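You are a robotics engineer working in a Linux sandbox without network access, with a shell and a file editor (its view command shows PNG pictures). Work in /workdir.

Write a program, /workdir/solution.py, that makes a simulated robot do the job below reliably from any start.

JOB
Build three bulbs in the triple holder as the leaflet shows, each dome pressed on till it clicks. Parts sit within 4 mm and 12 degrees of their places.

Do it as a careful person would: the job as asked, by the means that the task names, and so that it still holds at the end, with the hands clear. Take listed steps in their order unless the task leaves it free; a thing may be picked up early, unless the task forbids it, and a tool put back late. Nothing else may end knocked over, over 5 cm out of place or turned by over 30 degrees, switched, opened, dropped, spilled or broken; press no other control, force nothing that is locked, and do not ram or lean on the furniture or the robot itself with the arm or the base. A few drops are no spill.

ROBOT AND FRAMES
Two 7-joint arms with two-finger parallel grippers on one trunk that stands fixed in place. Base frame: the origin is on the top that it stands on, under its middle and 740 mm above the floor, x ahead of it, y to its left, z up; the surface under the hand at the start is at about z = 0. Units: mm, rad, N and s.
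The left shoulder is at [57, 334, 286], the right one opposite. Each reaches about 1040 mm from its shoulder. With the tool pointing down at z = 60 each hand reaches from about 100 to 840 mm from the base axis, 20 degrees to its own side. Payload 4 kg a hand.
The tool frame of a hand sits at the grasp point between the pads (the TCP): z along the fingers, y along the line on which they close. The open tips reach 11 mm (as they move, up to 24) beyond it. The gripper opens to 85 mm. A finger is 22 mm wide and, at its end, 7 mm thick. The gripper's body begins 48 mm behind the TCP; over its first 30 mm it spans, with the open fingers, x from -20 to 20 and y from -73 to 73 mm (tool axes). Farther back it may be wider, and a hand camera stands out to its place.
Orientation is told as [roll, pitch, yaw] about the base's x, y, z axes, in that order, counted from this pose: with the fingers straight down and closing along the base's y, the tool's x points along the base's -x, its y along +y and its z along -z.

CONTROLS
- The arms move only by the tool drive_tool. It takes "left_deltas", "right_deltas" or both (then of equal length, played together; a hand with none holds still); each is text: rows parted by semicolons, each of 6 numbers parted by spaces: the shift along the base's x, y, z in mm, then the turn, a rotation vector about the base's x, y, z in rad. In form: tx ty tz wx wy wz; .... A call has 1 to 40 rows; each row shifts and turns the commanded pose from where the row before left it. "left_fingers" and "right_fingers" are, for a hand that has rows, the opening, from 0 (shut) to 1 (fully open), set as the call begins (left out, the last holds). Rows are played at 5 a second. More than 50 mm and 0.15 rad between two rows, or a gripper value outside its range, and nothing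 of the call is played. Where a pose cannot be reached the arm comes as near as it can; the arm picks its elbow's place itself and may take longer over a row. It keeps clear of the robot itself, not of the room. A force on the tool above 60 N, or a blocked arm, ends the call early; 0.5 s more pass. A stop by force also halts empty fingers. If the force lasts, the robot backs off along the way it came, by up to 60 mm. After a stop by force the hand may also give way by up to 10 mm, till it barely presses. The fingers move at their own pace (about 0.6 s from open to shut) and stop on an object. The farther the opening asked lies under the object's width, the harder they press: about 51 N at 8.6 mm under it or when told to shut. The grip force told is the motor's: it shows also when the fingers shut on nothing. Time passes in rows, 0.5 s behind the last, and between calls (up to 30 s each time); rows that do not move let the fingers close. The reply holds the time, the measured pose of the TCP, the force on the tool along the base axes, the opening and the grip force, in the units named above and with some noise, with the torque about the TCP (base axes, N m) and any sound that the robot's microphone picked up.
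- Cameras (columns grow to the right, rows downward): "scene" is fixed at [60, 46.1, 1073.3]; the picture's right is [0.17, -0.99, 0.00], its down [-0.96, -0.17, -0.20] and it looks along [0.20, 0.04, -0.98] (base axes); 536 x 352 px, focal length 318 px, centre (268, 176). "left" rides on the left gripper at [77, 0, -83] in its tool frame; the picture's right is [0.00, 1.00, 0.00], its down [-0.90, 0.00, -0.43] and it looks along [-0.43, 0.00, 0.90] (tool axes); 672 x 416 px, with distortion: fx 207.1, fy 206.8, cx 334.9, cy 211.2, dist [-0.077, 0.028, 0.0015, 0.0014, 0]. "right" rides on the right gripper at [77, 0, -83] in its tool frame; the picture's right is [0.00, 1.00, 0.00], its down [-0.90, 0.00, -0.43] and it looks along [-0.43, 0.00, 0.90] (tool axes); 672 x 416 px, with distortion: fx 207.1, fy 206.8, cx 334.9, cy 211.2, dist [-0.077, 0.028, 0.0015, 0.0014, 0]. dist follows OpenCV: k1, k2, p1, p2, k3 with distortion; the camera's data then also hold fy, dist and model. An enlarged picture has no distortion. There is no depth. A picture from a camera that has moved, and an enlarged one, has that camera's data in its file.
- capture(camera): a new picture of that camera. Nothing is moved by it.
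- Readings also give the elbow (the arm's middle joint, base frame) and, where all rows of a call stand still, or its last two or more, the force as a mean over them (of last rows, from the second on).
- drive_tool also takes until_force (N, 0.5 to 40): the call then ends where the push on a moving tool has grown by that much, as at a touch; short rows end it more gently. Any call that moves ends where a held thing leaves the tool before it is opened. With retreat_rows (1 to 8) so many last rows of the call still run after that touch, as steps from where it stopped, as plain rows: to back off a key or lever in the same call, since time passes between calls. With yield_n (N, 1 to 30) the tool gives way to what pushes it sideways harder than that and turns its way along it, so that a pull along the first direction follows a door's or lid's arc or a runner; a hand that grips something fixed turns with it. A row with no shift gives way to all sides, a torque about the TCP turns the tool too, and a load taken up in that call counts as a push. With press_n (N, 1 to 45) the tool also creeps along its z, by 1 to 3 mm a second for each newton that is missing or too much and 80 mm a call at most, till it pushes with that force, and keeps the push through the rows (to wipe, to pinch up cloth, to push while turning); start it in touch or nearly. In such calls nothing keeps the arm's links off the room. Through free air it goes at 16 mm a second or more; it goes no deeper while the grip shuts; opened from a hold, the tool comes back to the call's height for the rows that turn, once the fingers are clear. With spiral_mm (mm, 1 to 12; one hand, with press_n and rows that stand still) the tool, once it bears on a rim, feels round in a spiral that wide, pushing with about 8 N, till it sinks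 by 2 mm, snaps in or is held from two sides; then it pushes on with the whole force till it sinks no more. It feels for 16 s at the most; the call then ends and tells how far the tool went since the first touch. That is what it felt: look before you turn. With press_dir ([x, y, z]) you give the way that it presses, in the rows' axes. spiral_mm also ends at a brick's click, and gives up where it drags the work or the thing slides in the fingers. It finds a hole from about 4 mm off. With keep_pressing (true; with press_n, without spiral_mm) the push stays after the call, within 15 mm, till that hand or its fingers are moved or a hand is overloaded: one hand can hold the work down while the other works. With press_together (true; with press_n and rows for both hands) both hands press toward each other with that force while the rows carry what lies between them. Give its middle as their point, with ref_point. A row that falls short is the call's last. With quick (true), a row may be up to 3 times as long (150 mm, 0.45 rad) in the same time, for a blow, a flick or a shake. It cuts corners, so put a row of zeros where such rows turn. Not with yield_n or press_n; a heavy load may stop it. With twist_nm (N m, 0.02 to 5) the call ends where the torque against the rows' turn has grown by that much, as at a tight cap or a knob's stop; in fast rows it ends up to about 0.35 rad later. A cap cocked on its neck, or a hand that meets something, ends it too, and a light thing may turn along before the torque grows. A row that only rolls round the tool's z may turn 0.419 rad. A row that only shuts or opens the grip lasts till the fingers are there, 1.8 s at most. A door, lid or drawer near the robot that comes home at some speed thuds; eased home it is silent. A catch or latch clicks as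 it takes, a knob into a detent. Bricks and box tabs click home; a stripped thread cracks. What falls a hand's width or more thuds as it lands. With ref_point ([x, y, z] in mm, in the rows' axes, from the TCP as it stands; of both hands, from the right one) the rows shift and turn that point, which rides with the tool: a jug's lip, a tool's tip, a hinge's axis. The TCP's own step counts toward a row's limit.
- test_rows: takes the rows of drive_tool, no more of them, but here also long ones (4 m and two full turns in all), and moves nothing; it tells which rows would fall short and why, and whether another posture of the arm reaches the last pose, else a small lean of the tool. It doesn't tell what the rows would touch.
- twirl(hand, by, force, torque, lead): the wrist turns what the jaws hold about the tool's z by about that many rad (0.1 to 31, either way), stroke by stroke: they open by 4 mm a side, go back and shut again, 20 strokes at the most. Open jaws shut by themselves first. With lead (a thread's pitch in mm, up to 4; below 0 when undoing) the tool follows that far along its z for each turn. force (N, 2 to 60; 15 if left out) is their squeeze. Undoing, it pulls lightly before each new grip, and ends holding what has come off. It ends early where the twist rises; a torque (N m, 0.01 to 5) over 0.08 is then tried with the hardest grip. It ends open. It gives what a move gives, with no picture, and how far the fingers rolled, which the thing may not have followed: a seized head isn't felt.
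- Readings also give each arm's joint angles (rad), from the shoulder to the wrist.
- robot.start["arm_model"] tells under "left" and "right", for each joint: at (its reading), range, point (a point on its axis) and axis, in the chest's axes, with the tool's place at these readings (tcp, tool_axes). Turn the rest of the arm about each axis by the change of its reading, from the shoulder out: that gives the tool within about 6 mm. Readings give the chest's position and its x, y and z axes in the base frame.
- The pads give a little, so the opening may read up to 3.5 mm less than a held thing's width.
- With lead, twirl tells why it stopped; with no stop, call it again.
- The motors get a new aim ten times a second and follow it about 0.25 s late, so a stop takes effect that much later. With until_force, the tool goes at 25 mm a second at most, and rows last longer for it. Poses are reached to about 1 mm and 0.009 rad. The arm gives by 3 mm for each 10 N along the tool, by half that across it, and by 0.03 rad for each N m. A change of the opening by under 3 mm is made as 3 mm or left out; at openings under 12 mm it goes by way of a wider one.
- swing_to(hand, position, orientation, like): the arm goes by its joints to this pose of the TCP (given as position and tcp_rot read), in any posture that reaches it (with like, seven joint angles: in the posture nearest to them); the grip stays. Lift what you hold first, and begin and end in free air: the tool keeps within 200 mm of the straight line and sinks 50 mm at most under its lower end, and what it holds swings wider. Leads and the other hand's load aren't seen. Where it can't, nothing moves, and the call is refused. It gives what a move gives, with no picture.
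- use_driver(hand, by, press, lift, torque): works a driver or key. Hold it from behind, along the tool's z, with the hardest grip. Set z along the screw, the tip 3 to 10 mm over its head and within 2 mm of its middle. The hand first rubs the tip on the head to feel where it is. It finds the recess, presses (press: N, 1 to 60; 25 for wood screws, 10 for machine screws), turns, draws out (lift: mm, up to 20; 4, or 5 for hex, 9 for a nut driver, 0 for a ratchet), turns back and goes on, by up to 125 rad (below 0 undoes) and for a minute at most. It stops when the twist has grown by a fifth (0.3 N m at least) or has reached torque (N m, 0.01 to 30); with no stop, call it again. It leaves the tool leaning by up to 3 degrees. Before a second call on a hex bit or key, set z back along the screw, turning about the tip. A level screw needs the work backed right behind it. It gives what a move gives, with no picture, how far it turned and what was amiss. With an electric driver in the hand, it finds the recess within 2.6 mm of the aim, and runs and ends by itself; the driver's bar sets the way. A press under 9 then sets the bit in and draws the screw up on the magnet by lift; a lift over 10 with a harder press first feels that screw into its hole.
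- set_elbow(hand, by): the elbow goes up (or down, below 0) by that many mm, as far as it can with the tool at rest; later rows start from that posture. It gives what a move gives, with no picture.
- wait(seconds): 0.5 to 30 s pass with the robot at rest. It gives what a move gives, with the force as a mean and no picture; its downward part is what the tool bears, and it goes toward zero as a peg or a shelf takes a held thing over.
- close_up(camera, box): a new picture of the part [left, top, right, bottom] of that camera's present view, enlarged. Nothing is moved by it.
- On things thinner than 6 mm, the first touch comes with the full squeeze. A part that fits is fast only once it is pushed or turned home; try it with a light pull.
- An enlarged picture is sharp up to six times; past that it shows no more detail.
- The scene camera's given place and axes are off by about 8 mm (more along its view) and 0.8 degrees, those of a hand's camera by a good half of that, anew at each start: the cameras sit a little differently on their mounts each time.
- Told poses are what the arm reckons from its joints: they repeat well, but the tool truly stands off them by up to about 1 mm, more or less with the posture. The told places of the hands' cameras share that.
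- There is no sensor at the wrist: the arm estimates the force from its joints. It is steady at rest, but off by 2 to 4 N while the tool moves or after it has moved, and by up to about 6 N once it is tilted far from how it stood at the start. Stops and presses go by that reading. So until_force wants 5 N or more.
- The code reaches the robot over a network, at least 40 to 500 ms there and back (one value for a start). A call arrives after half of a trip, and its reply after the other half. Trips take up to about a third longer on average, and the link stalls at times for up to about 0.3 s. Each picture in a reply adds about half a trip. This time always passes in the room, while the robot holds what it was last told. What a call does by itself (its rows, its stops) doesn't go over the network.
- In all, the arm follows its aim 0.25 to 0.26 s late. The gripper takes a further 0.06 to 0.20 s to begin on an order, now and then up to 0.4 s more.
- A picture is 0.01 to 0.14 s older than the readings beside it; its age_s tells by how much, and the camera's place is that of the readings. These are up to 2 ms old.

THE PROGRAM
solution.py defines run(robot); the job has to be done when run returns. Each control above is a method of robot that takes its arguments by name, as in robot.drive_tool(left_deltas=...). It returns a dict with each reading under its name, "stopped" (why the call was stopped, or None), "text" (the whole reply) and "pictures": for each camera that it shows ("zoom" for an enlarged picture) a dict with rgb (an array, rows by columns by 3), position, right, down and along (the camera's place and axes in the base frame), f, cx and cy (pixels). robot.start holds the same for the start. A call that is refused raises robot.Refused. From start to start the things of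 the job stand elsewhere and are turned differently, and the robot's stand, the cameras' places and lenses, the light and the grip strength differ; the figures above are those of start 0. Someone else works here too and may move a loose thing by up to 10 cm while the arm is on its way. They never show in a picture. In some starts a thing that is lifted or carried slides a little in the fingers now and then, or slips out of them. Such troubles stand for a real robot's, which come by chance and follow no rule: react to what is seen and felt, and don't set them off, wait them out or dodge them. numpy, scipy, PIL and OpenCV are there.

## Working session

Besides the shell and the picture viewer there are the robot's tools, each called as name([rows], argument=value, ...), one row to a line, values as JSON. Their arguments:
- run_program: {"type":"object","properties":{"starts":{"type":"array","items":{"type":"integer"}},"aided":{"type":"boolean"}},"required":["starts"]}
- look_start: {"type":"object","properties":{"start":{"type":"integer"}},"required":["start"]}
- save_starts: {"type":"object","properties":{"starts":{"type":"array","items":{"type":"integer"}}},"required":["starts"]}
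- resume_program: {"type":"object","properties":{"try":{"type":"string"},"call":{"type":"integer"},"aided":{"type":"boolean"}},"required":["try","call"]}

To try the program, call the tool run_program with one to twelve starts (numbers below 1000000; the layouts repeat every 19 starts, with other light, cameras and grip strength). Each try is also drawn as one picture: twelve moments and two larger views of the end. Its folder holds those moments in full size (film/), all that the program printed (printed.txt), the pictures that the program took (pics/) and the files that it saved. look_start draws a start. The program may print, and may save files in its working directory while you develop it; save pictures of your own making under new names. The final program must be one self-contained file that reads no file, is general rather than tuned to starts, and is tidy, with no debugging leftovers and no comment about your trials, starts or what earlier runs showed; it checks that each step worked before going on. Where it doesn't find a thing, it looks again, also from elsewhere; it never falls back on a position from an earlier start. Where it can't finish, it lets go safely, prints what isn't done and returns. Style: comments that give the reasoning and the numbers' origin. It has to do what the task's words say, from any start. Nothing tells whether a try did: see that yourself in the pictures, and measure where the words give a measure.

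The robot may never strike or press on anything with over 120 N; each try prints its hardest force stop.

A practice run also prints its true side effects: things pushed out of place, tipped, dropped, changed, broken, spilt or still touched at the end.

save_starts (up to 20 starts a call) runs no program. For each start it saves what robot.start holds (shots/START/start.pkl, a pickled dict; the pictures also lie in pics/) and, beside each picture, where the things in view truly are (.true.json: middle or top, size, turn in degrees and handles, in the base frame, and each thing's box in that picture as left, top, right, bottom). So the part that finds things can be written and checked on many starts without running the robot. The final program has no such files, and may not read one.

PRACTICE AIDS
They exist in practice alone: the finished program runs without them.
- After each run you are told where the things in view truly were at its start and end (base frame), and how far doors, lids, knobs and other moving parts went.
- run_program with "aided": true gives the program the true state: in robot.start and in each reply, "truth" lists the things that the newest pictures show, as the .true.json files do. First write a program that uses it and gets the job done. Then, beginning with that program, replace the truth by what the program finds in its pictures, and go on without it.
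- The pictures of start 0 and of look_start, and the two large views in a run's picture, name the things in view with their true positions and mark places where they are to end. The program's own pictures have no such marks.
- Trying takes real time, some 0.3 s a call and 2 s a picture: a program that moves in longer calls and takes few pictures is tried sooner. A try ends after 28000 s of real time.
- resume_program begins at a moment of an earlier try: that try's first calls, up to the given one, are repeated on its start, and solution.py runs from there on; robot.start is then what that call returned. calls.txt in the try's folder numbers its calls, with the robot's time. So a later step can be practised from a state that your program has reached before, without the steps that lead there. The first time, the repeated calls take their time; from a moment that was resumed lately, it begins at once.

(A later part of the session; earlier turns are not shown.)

```bash
cd /workdir && ls && wc -l src/*
```

```text
build.sh
dev
pics
runs
shots
solution.py
src
start0
tmp
   136 src/a_geom.py
   132 src/b_view.py
   132 src/c_fit.py
   377 src/c_parts.py
   221 src/d_room.py
   394 src/e_arm.py
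   640 src/f_job.py
  2032 total
```

```bash
cd /workdir && cat src/f_job*
```

```text
# ---------------------------------------------------------------------------------------------
# The job
# ---------------------------------------------------------------------------------------------

# Places to look down on: the first set covers the bench, the second sees behind what hid
# something from the first.
STATIONS = (((430, -480), (200, -560), (430, -180), (190, -130), (190, 130), (430, 130), (330, 430)),
            ((560, -350), (320, -600), (320, -330), (100, -200), (320, -20), (100, 200), (320, 280),
             (560, 300), (200, 520)))
FAR, CLOSE = 420.0, 215.0  # camera heights; at the lower the fingers still clear a housing
SPARE = 13.0               # how much wider than a part the fingers open to take it
ASIDE = 55.0               # with a held part this far beside its seat, the camera sees both
MOST_LEAN = 72 * DEG       # beyond this the wrist would touch the top
TRIES = 14                 # troubles to put up with for each kind of part

# A way to take a part: `held` is the part as it will then sit in the tool frame.
Pick = namedtuple("Pick", "arm heading by_foot width held")


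def heading_of(pose):
    """The bearing of the camera's side of the hand."""
    return bearing(np.cross([0, 0, 1], pose[:3, 1]))


class Job:
    def __init__(self, robot):
        self.room = Room()
        self.link = Link(robot, self.room)
        self.arms = self.link.arms
        self.filled = [0, 0, 0]  # how many parts each socket has
        self.views = [View(arm.lens, arm) for arm in self.arms]
        self.due = None          # the socket that a part is on its way to, till it is seen there
        self.searches = 0
        self.chance = np.random.default_rng(0)

    def open_sockets(self, kind):
        return [socket for socket, count in enumerate(self.filled) if count == KINDS.index(kind)]

    def wanted(self, kind):
        return sum(count <= KINDS.index(kind) for count in self.filled)

    def socket_pose(self, socket, arm=None):
        return (arm or self.room).holder @ shift(x=(socket - 1) * PITCH)

    def nearest_arms(self, point):
        return sorted(self.arms, key=lambda arm: (not arm.serves(point), apart(point, arm.shoulder)))

    def ready_arms(self):
        return sorted(self.arms, key=lambda arm: arm.parked)

    # -- looking --

    def face(self, point, height, arms=None, without=None, penalty=lambda pose: 0):
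        """Bring a camera over a point, `height` over the top, and tell whose it is."""
        arms = arms or self.nearest_arms(point)
        options = [(cost + penalty(pose) + 0.5 * rank + 0.3 * arm.parked, arm, pose) for rank, arm in enumerate(arms)
                   for cost, pose in arm.view_poses(point, height - point[2])]
        free = (option for option in sorted(options, key=lambda option: option[0])
                if option[1].sees(option[2], point, without))
        for _, arm, pose in itertools.islice(free, 12):
            self.link.other(arm).park()
            arm.unwind()
            if arm.go(pose):
                return arm
        raise Trouble("no camera can be brought over the place")

    def look_around(self, stations, height):
        views = []
        for x, y in stations:
            try:
                arm = self.face(np.array([x, y, 0.0]), height, [self.arms[y <= 0]])
            except Trouble:
                continue
            views.append(arm.capture())
            self.room.add_floor(views[-1])
        return views

    def get_ready(self):
        """Raise both hands over the leaflet, bring them in from the walls and square the arms up."""
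        for view in self.views:
            self.room.add_floor(view)
        for arm in sorted(self.arms, key=lambda arm: arm.outward * arm.pose[1, 3]):
            for point in (np.r_[arm.pose[:2, 3], HOME_HEIGHT], arm.rest_pose()[:3, 3]):
                way = point - arm.pose[:3, 3]
                steps = np.linspace(0, 1, int(np.linalg.norm(way) / 35) + 2)
                arm.drive([shift(*way * step) for step in steps])
        for arm in self.arms:
            arm.swing(arm.rest_pose())

    def survey(self):
        """Find the leaflet and the boards, calibrate the cameras, and then find the parts."""
        for stations in STATIONS:
            self.views += self.look_around(stations, FAR)
            if (self.room.find_leaflet() and self.room.find_boards(self.views)
                    and all(self.calibrate(arm) for arm in self.arms)):
                break
        else:
            raise Trouble("the leaflet or the holder was not found")
        self.room.green[:] = False
        for view in self.views:
            self.room.add_floor(view)
        self.room.find_leaflet()
        self.room.find_boards(self.views)
        self.room.holder = self.arms[0].holder
        self.room.note_parts(self.views)
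        if any(len(self.room.parts_of(kind)) < 3 for kind in KINDS):
            self.search(*KINDS)

    def calibrate(self, arm):
        """Fit the camera's errors and the holder's pose together, to pictures from several sides;
        tell whether the holder's outline was found in them."""
        holder = self.room.holder
        board, sockets = holder_edges()
        views = []
        for along, height in ((PITCH, CLOSE), (0, 330), (-PITCH, CLOSE), (0, CLOSE)) * 2:
            self.face(apply(holder, [along, 0, HOLDER[2]]), height, [arm], 1 + round(along / PITCH),
                      lambda pose: sum(np.cos(heading_of(pose) - heading_of(view.tool)) for view in views) / 2)
            views.append(arm.close_up(apply(holder, board.points)))
            if len(views) < 4:
                continue
            # The camera is off by some 5 mm and half a degree.
            x, share = fit(views, [board] + sum(sockets, []),
                           lambda x: (shift(x[6], x[7]) @ holder @ turn(z=x[8]), x[:6]), np.zeros(9),
                           [5, 5, 5, 0.008, 0.008, 0.008, 8, 8, 0.05], (28, 20, 14, 10, 6, 3, 2, 1, 0.7))
            if share > 0.78:
                arm.fix, arm.holder = x[:6], shift(x[6], x[7]) @ holder @ turn(z=x[8])
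                return True
        return False

    def search(self, *kinds):
        """Look over the bench again, from other places and lower each time, and then closely at
        the boards, on which a driver hardly shows."""
        self.searches += 1
        height = max(FAR - 60 * self.searches, CLOSE)
        looks = itertools.chain((self.look_around([station], height) for station in STATIONS[self.searches % 2]),
                                (self.look_at_board(board) for board in self.room.boards))
        for views in looks:
            self.room.note_parts(views)
            if all(len(self.room.parts_of(kind)) >= self.wanted(kind) for kind in kinds):
                return

    def look_at_board(self, board):
        views = []
        for along in (-board.a / 2, board.a / 2):
            point = apply(shift(board.x, board.y) @ turn(z=board.yaw), [along, 0, board.top])
            try:
                views.append(self.face(point, 260).close_up(point + ring(90, 0)))
            except Trouble:
                continue
        return views

    def inspect(self, part):
        """Look at a part closely from above; the part as it is found there."""
        arm = self.face(part.middle, CLOSE, without=part)
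        view = arm.close_up(part.middle + ring(52, 0))
        self.room.parts.remove(part)
        self.room.note_parts([view, arm.capture()])
        near = [other for other in self.room.parts_of(part.kind) if apart(other.middle, part.middle) < 30]
        if not near:
            raise Trouble(f"a {part.kind.name} is not where it was")
        found = min(near, key=lambda other: apart(other.middle, part.middle))
        found.tries = part.tries
        if found.kind is HOUSING and found.upright:
            pose = turn_to_pocket(view, found.pose)
            if pose is not None:
                found.pose, found.oriented = pose, True
        return found

    # -- planning --

    def next_pair(self, kind):
        """A part and its socket, paired so that one hand can do both wherever that is possible."""
        def cost(part, socket):
            seat = apply(self.socket_pose(socket), [0, 0, 70])
            direct = any(arm.serves(part.middle) and arm.serves(seat) for arm in self.arms)
            return (not direct) + (apart(part.middle, seat) / 1000) ** 2

        sockets = self.open_sockets(kind)
        if len(self.room.parts_of(kind)) < len(sockets):
            self.search(kind)
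        parts = self.room.parts_of(kind)[:len(sockets)]
        if not parts:
            # It may have fallen into a bulb.
            self.due = int(self.chance.choice(sockets))
            raise Trouble(f"no {kind.name} was found")
        pairs = min((list(zip(parts, order)) for order in itertools.permutations(sockets)),
                    key=lambda pairs: sum(cost(*pair) for pair in pairs))
        return min(pairs, key=lambda pair: (pair[0].tries // 2, cost(*pair)))

    def picks(self, part, leans, by_foot=False):
        """The ways to take a part, the best first."""
        options = []
        for heading, lean in itertools.product(part.headings(), leans):
            pose, width = part.grasp(heading, lean, by_foot)
            held = Part(part.kind, np.linalg.inv(pose) @ part.pose)
            held.lean = lean
            if by_foot and held.pose[2, 2] < -0.3:
                continue  # the fingers would lean into the rest of it
            for arm in self.arms:
                if arm.room_at(pose, width + SPARE, without=part) > NEAR:
                    # Room counts for the fingers' sides: their tips are near the top anyway.
                    room = arm.clearance([shift(z=12) @ pose], width + SPARE, without=part)
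                    cost = (0.1 * arm.twist(pose) ** 2 + apart(pose[:3, 3], arm.shoulder) / 500
                            + max(abs(arm.joints(pose)[0]) - 1.6, 0)
                            - min(room, 15) / 10 + lean ** 2 + held.level() ** 2 + 0.7 * part.askew(heading))
                    # What went wrong twice is not tried in just the same way again.
                    cost += 0.4 * max(part.tries - 2, 0) * self.chance.random()
                    options.append((cost, Pick(arm, heading, by_foot, width, held)))
        return [pick for _, pick in sorted(options, key=lambda option: option[0])]

    def seatings(self, arm, held, socket):
        """The ways to put a held part into a socket, the best first: the tool's pose with the part
        in its seat, and a pose beside that from which the camera sees both."""
        kind, options = held.kind, []
        rim = self.room.socket_solids()[socket].top
        for yaw in np.arange(0, 360, 180 if kind.keyed else 30) * DEG:
            seat = self.socket_pose(socket, arm) @ shift(z=kind.seat) @ turn(z=yaw) @ np.linalg.inv(held.pose)
            if arm.room_at(seat, kind.width + SPARE, without=socket) < NEAR:
                continue
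            for rise in (14, 42, 70):
                above = shift(z=rim + rise - kind.seat) @ seat
                beside = above @ shift(x=-ASIDE)
                if arm.can_reach(beside) and arm.clearance(
                        arm.leg(beside, above, 3), kind.width, held.points) > WIDE:
                    options.append((0.1 * arm.twist(seat) ** 2 + rise / 60, seat, above, beside))
                    break
        return [option[1:] for option in sorted(options, key=lambda option: option[0])]

    def spots(self):
        """Bare places on the top to set a part down on, the roomiest and most central first."""
        options = []
        for x, y in itertools.product(range(120, 640, 30), range(-420, 440, 30)):
            point = np.array([x, y, 0.0])
            room = self.room.room_around(point)
            if room > 42 and self.room.is_bare(point, 30):
                served = sum(arm.serves(point) for arm in self.arms)
                options.append((apart(point, (350, 0)) / 300 - min(room, 90) / 40 - 2 * served, point))
        spots = []
        for _, point in sorted(options, key=lambda option: option[0]):
            if all(apart(point, other) > 60 for other in spots):
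                spots.append(point)
        return spots[:12]

    def landings(self, arm, held, width, spots, upright):
        """The tool's poses that set a held part down on one of the spots: so that it ends upright,
        or else lying."""
        kind = held.kind
        square = abs(held.pose[1, 2]) < 0.1  # its axis lies across the line on which the pads close
        if upright:
            # A part that falls upright from a tilt can as well fall from a little higher.
            ways = [(held.level() + side * tilt * DEG, drop) for tilt in kind.rights for drop in (0, 18, 40)
                    for side in (1, -1) if square and (tilt or (drop, side) == (0, 1))]
        else:
            # A housing that stood on its head is tipped far enough to fall on its side.
            tipped = kind is HOUSING and abs(wrap(held.level() - held.lean)) > 170 * DEG
            ways = [(held.lean + side * 55 * DEG, 0) for side in (1, -1) if tipped] + [(held.lean, 0)]
        for lean, drop in ways:
            if abs(wrap(lean)) > MOST_LEAN:
                continue
            tool = tool_pose([0, 0, 0], 0, lean)
            landed = Part(kind, tool @ held.pose)
            centred = shift(*-landed.middle[:2], drop - landed.points[:, 2].min()) @ tool
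            for spot in spots:
                poses = [shift(*spot) @ turn(z=yaw) @ centred for yaw in np.arange(0, 360, 30) * DEG]
                free = (pose for pose in sorted(poses, key=arm.twist)
                        if arm.room_at(pose, width + SPARE, held.points) > NEAR)
                yield from itertools.islice(free, 3)

    def deliveries(self, part, sockets):
        """The picks that take a standing part straight to one of the sockets, with that socket."""
        picks = [pick for pick in self.picks(part, [0.0]) if pick.width < part.kind.width + 1]
        for socket, pick in itertools.product(sockets, picks):
            if self.seatings(pick.arm, pick.held, socket):
                yield pick, socket

    def removals(self, part, upright, by_foot=False):
        """The picks that take a part to a free spot, and leave it upright there or lying."""
        spots = self.spots()
        for pick in self.picks(part, np.arange(-60, 70, 7.5) * DEG, by_foot):
            if any(True for _ in self.landings(pick.arm, pick.held, pick.width, spots, upright)):
                yield pick, None

    def plans(self, part, socket):
        """What to do with a part, the best first. One that can't go straight to a socket is stood
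        on a free spot; one that can't be stood up from where it lies is first laid down elsewhere."""
        if part.upright and part.oriented:
            sockets = sorted(self.open_sockets(part.kind), key=lambda other: other != socket)
            yield from itertools.islice(self.deliveries(part, sockets), 12)
< truncated lines 289-334 >
...elf.link.other(arm).park()
            arm.set_gap(0)
            hover = shift(z=20) @ first
            if arm.go(hover, then=[(hover, first, False), (first, last, False)]):
                if arm.feel(shift(z=-min(10, part.middle[2])) @ first, 6, step=2.5):
                    arm.drive(arm.leg(first, last, 12), press_n=5)
                    part.pose, part.trust = shift(*0.5 * (last - first)[:3, 3]) @ part.pose, 0.0
                return

    def take(self, part, pick):
        """With the hand just over a part: look once more, go down, shut and lift."""
        arm, kind = pick.arm, part.kind
        view = arm.close_up(part.points)
        pose, share = refine(view, kind, part.pose, view.fingers)
        if not part.upright or share < 0.4 or apart(pose[:3, 3], part.pose[:3, 3]) > 4:
            # The look from above was the better one; where it keeps finding the part, it is believed.
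            pose = part.pose
            if part.tries < 4 and not is_there(view, part):
                raise Trouble(f"a {kind.name} has moved")
        heading = pick.heading + turn_between(part.pose, pose)[2]
        part.pose = pose
        grasp, _ = part.grasp(heading, pick.held.lean, pick.by_foot)
        for _ in range(2):
            if arm.feel(grasp, 12, step=5):
                raise Trouble(f"the fingers met something beside a {kind.name}")
            if np.linalg.norm(arm.pose[:3, 3] - grasp[:3, 3]) < 1.5:
                break
        arm.set_gap(kind.grip)
        # The pads give by up to 3.5 mm. At its foot a housing has a pin on either side.
        if not min(kind.width, pick.width) - 4.5 < arm.gap < pick.width + (8 if pick.by_foot else 2):
            arm.set_gap(pick.width + SPARE)
            raise Trouble(f"the fingers did not get a {kind.name}")
        self.room.parts.remove(part)
        arm.held, arm.held.tries, arm.held.gap = pick.held, part.tries, arm.gap
        # The pads have pushed it to their middle, wherever the hand stood along their line.
        aside = apply(np.linalg.inv(grasp), arm.pose[:3, 3])[1]
        arm.held.pose = shift(y=aside) @ np.linalg.inv(arm.pose) @ part.pose
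        arm.move(shift(z=25) @ arm.pose, step=10)

    def set_down(self, arm):
        """Put the held part on a free spot, if possible on one from where it can go on."""
        held, spots = arm.held, self.spots()

        def landed(pose, upright):
            part = Part(held.kind, pose @ held.pose)
            if upright and not part.upright:
                part.pose = shift(*part.middle[:2])
            part.tries, part.trust = held.tries, 0.5
            return part

        def leads_on(part):
            return any(self.deliveries(part, self.open_sockets(part.kind)) if part.upright
                       else self.removals(part, upright=True))

        for choosy, upright in ((True, True), (True, False), (False, True), (False, False)):
            for pose in itertools.islice(self.landings(arm, held, arm.gap, spots, upright), 18):
                part, hover = landed(pose, upright), shift(z=12) @ pose
                if choosy and not leads_on(part):
                    continue
                if arm.go(hover, then=[(hover, pose, False)]):
                    arm.feel(shift(z=-4) @ pose, 6, step=1.5)
                    arm.let_go(arm.gap + SPARE)
                    self.room.parts.insert(0, part)
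                    arm.back_off(HOVER)
                    return
        raise Trouble(f"no place to set a {held.kind.name} down")

    def shed(self, arm):
        """Lay down a part that has slipped, on the spot if there is room, unless it has fallen already."""
        kind = arm.held.kind
        arm.drive([arm.pose] * 4)
        if arm.gap < kind.grip + 1.5:
            arm.held = None
            return
        here, gap = arm.pose, min(arm.gap + SPARE, FULL_GAP)
        height = apply(here, hand_points(arm.gap))[:, 2].min() - 2
        below = np.r_[apply(here, [0, 0, tip_reach(arm.gap)])[:2], 0]
        for spot in [below] + sorted(self.spots(), key=lambda spot: apart(spot, below)):
            low = shift(*spot - below - [0, 0, height]) @ here
            # No part can hang more than 75 mm under the fingertips.
            hover = shift(z=min(height, 75) if spot is below else 75) @ low
            if self.room.room_around(spot) > 30 and arm.room_at(low, gap) > NEAR and arm.go(hover):
                arm.feel(low, 6)
                arm.let_go(gap)
                self.room.parts.insert(0, Part(kind, shift(*spot)))
                return
        raise Trouble(f"no place to lay a {kind.name} down")

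    def find_seat(self, view, arm, socket, hidden):
        """Where a socket's axis is: by the socket itself, or by the rim of the housing in it."""
        pose = self.socket_pose(socket, arm)
        if self.filled[socket]:
            edges, base = [HOUSING.edge], shift(z=HOUSING.home)
        else:
            edges, base = holder_edges()[1][1], shift()
        x, share = fit([view], edges, lambda x: (shift(*x) @ pose @ base, None), [0, 0], [2, 2],
                       (3, 1.5, 0.8), lambda _: hidden)
        if share < 0.4:
            raise Trouble("the seat does not show")
        return shift(*x) @ pose

    def insert(self, arm, socket):
        """Carry the held part to a socket, measure both, lower it into its seat and let go."""
        held, kind = arm.held, arm.held.kind
        for seat, above, beside in self.seatings(arm, held, socket):
            legs = arm.route_to(beside, then=[(beside, above, False), (above, seat, False)])
            if legs is not None:
                break
        else:
            raise Trouble("no way to the socket")
        self.due = socket
        self.link.sounds.clear()
        arm.follow(legs)
        rim = self.room.socket_solids()[socket].top
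        around = apply(self.socket_pose(socket), ring(32, rim - 10))
        # What the picture leaves least sure is how far along the tool's x the part sits.
        for dither in (0, 0, 1, -1):
            yaw = bearing((seat @ held.pose)[:2, 0])
            view = arm.close_up(np.vstack([around, apply(arm.pose, held.points)]))
            pose, share = measure_held(view, held)
            if share < 0.3:
                raise Trouble(f"the {kind.name} does not show in the hand")
            held.pose = pose
            axis = self.find_seat(view, arm, socket, view.robot | view.cover([apply(view.tool, held.points)], 3))
            seat = shift(*axis[:2, 3], kind.seat) @ turn(z=yaw) @ np.linalg.inv(held.pose) @ shift(x=dither)
            above = shift(z=above[2, 3] - seat[2, 3]) @ seat
            arm.move(above)
            if self.lower(arm, seat, rim):
                break
            arm.move(shift(z=above[2, 3] - arm.pose[2, 3]) @ arm.pose, step=10)
            arm.move(beside)
        else:
            raise Trouble(f"the {kind.name} does not go in")
        # Between a housing's walls the fingers have room to open only a little.
        arm.let_go(kind.width + {DRIVER: 4, PLATE: 8}.get(kind, SPARE))
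        self.room.built[socket] = kind.top
        arm.move(shift(z=HOVER) @ arm.pose, step=8)

    def lower(self, arm, seat, rim):
        """Lower the held part from over the rim; tell whether it came down as far as it should."""
        kind = arm.held.kind
        arm.sink(shift(z=rim + 2.5 - kind.seat) @ seat)
        if kind is DRIVER:
            # Even if it has slid up, the fingertips go no more than 2 mm into the housing's bore.
            deepest = HOUSING.home + BORE[0, 2] - 2 + tip_reach(arm.gap)
            seat = shift(z=max(deepest - seat[2, 3], 0)) @ seat
            return not arm.feel(seat, 10) or arm.pose[2, 3] < seat[2, 3] + 3
        # A socket's chamfer pushes a housing sideways, with 7 N for each mm that it is off.
        arm.feel(shift(z=-6) @ seat, 18 if kind is HOUSING else 7, step=2)
        return arm.pose[2, 3] < seat[2, 3] + {HOUSING: 4, PLATE: 1.7, DOME: 4}[kind]

    def come_down(self, arm, socket, poses, gap):
        """Bring the empty hand gently down over a socket, toward the handiest of these poses."""
        arm.set_gap(gap)
        for pose in sorted(poses, key=lambda pose: abs(arm.coordinates(pose)[1] - arm.coordinates(arm.pose)[1])):
            hover = shift(z=HOVER) @ pose
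            if arm.room_at(pose, gap, without=socket) > NEAR and arm.go(hover, then=[(hover, pose, False)]):
                arm.sink(shift(z=20) @ pose)
                arm.feel(pose, 7, step=2.5)
                return
        raise Trouble("no way to the socket")

    def touch(self, arm, socket, height, short=0.0):
        """Set the shut fingers lightly on what stands in a socket, about this high and `short` of
        its middle as seen from the arm's base; tell how high it is."""
        top = apply(self.socket_pose(socket, arm), [0, 0, height + tip_reach(0) - 4.5])
        top -= apply(turn(z=bearing(top - arm.shoulder)), [short, 0, 0])
        self.come_down(arm, socket, [tool_pose(top, heading_of(arm.pose) + step)
                                     for step in np.arange(12) * 30 * DEG], 0)
        return arm.pose[2, 3] - tip_reach(0)

    def settle(self, arm, socket, kind):
        """Help a part that may sit askew into its place; tell whether it then feels as high as it
        should. Pinched from two sides in turn, a plate or a dome comes to the bulb's axis."""
        part = Part(kind, self.socket_pose(socket, arm) @ shift(z=kind.home + 3))
        for steps in (np.arange(0, 360, 30), np.array([90, -90])) if kind in (PLATE, DOME) else ():
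            poses = [part.grasp(heading_of(arm.pose) + step)[0] for step in steps * DEG]
            self.come_down(arm, socket, poses, kind.width + SPARE)
            arm.set_gap(kind.grip)
            arm.set_gap(kind.width + SPARE)
            arm.back_off(HOVER)
        height = kind.home + kind.body[:, 2].max()
        # A housing is open in the middle, so it is touched on its lip.
        felt = self.touch(arm, socket, height, 23 if kind is HOUSING else 0)
        arm.back_off(HOVER)
        # With one edge on the housing's lip, a part stands at least 2 mm too high; with nothing
        # there, the fingers end 4.5 mm lower.
        return -3 < felt - height < 1.4

    def press(self, arm, socket):
        """Press a dome on its crown, harder each time, till it clicks."""
        def clicked():
            return any("snap" in sound for sound in self.link.sounds)

        # Under load the arm gives away from its base, by up to 5 mm, so it starts a little short.
        self.touch(arm, socket, DOME.top, short=1.5)
        for force in (20, 30, 38, 45, 45):
            if not clicked():
                arm.drive([arm.pose] * 7, press_n=force)
        arm.back_off(25)
        if not clicked():
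            raise Trouble("a dome did not click")

    def finish(self, socket):
        """See whether the part that was due in a socket has arrived, and count it."""
        kind, before = KINDS[self.filled[socket]], KINDS[self.filled[socket] - 1]
        top = apply(self.socket_pose(socket), [0, 0, HOUSING.top])
        arm = self.face(top, 255, self.ready_arms(), socket)
        view, axis = arm.close_up(top + ring(36, 0)), self.socket_pose(socket, arm)
        self.room.built[socket] = kind.top
        if is_home(view, kind, axis):
            arrived = True
        elif is_empty(view, axis):
            arrived, self.filled[socket], self.room.built[socket] = False, 0, 0.0
        elif kind in (PLATE, DOME) and is_home(view, before, axis):
            # If it were there at all, it would hide the part before it.
            arrived, self.room.built[socket] = False, before.top
        else:
            arrived = self.settle(arm, socket, kind)
        if arrived and kind is DOME:
            self.press(arm, socket)
        self.due = None
        if not arrived:
            raise Trouble(f"a {kind.name} is not in its place")
        self.filled[socket] += 1

    # -- the whole --

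    def free_hand(self, arm):
        """Lift a hand clear of whatever it was doing, and put down what it holds."""
        if arm.held and not arm.held.gap:
            self.shed(arm)
        if arm.pose[2, 3] < 150:
            arm.back_off(HOVER)
        arm.straighten()
        if arm.held:
            self.set_down(arm)

    def recover(self):
        """After a trouble: free the hands, and look at where the trouble was."""
        place = np.r_[self.ready_arms()[0].pose[:2, 3], 0]
        for arm in self.arms:
            self.free_hand(arm)
        self.room.note_parts([self.face(place, 300, self.ready_arms()).capture()])

    def deliver(self, kind):
        """Bring a part to its socket, or else to a spot from where it can be brought there."""
        part, socket = self.next_pair(kind)
        part.tries += 1
        if part.tries > TRIES:
            raise Trouble(f"a {kind.name} can't be brought to its socket")
        arm, socket = self.fetch(self.inspect(part), socket)
        if socket is None:
            self.set_down(arm)
        else:
            self.insert(arm, socket)

    def build(self):
        """Fill the sockets step by step: no kind of part is begun before the last is in all three."""
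        troubles, troubled = Counter(), False
        while min(self.filled) < len(KINDS):
            kind = KINDS[min(self.filled)]
            try:
                if troubled:
                    troubled = False
                    self.recover()
                if self.due is None:
                    self.deliver(kind)
                else:
                    self.finish(self.due)
            except SETBACKS as trouble:
                troubles[kind], troubled = troubles[kind] + 1, True
                if troubles[kind] > TRIES:
                    raise
                print(f"Trying again: {trouble}.")

    def clear_away(self):
        """Leave the hands empty, high up and off to the sides."""
        for arm in self.ready_arms():
            try:
                self.free_hand(arm)
                arm.park()
            except SETBACKS as trouble:
                print(f"The {arm.side} hand could not be cleared away: {trouble}.")
            if arm.held:
                # With no free spot to be had, the part is set on whatever lies under it.
                arm.feel(shift(z=-apply(arm.pose, arm.load)[:, 2].min() - 4) @ arm.pose, 6)
                arm.let_go(arm.gap + SPARE)
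                arm.back_off(HOVER)

    def remainder(self):
        return ", ".join(f"{self.wanted(kind)} of the {kind.name}s" for kind in KINDS if self.wanted(kind))


def run(robot):
    job = Job(robot)
    try:
        job.get_ready()
        job.survey()
        job.build()
        print("All three bulbs are built.")
    except SETBACKS as trouble:
        print(f"Stopped: {trouble}. Not fitted: {job.remainder()}.")
    try:
        job.clear_away()
    except Trouble as trouble:
        print(f"The hands are not clear: {trouble}.")
```

```bash
cd /workdir && sed -n 283,340p src/f_job.py
```

```text
    def plans(self, part, socket):
        """What to do with a part, the best first. One that can't go straight to a socket is stood
        on a free spot; one that can't be stood up from where it lies is first laid down elsewhere."""
        if part.upright and part.oriented:
            sockets = sorted(self.open_sockets(part.kind), key=lambda other: other != socket)
            yield from itertools.islice(self.deliveries(part, sockets), 12)
        yield from itertools.islice(self.removals(part, upright=True), 30)
        if not part.upright:
            yield from itertools.islice(self.removals(part, upright=False), 12)
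        if part.lying and part.kind is not PLATE:
            yield from itertools.islice(self.removals(part, upright=False, by_foot=True), 12)

    # -- handling --

    def fetch(self, part, socket):
        """Take a part by the first plan that the robot can play; tell the arm and the socket."""
        for pick, target in self.plans(part, socket):
            arm = pick.arm
            self.link.other(arm).park()
            grasp, _ = part.grasp(pick.heading, pick.held.lean, pick.by_foot)
            # A lying housing's cup stands higher than its foot.
            hover = grasp @ shift(z=-HOVER - 25 * pick.by_foot)
            if abs(arm.gap - pick.width - SPARE) > 2:
                arm.set_gap(pick.width + SPARE)
            if arm.go(hover, then=[(hover, grasp, False)]):
                self.take(part, pick)
                return arm, target
        if part.lying:
            self.roll_clear(part)
        raise Trouble(f"there was no room to take a {part.kind.name}")

    def strokes(self, part):
        """The ways to roll a lying part toward more room: an arm, and its first and last pose."""
        points, others = part.points, self.room.solids(part)
        top = points[points[:, 2] > points[:, 2].max() - 1].mean(0) + [0, 0, tip_reach(0)]

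        def room(way):
            moved = points + 25 * way
            return min(distance_to(others, moved), self.room.inset(moved.mean(0)) - 40)

        across = apply(turn(z=part.headings()[0]), [0, 1, 0])
        for way in sorted((across, -across), key=room, reverse=True):
            for arm, heading in itertools.product(self.nearest_arms(top), (bearing(way), bearing(-way))):
                # What rolls goes half as far as the fingertips, so it passes from their front to their back.
                first, last = (tool_pose(top + along * way, heading) for along in (-8, 28))
                if min(arm.room_at(pose, 0, without=part) for pose in (first, last)) > NEAR:
                    yield arm, first, last

    def roll_clear(self, part):
        """Roll a part away from what it lies against, lightly, under the shut fingertips."""
        for arm, first, last in self.strokes(part):
            self.link.other(arm).park()
            arm.set_gap(0)
            hover = shift(z=20) @ first
            if arm.go(hover, then=[(hover, first, False), (first, last, False)]):
                if arm.feel(shift(z=-min(10, part.middle[2])) @ first, 6, step=2.5):
                    arm.drive(arm.leg(first, last, 12), press_n=5)
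                    part.pose, part.trust = shift(*0.5 * (last - first)[:3, 3]) @ part.pose, 0.0
```

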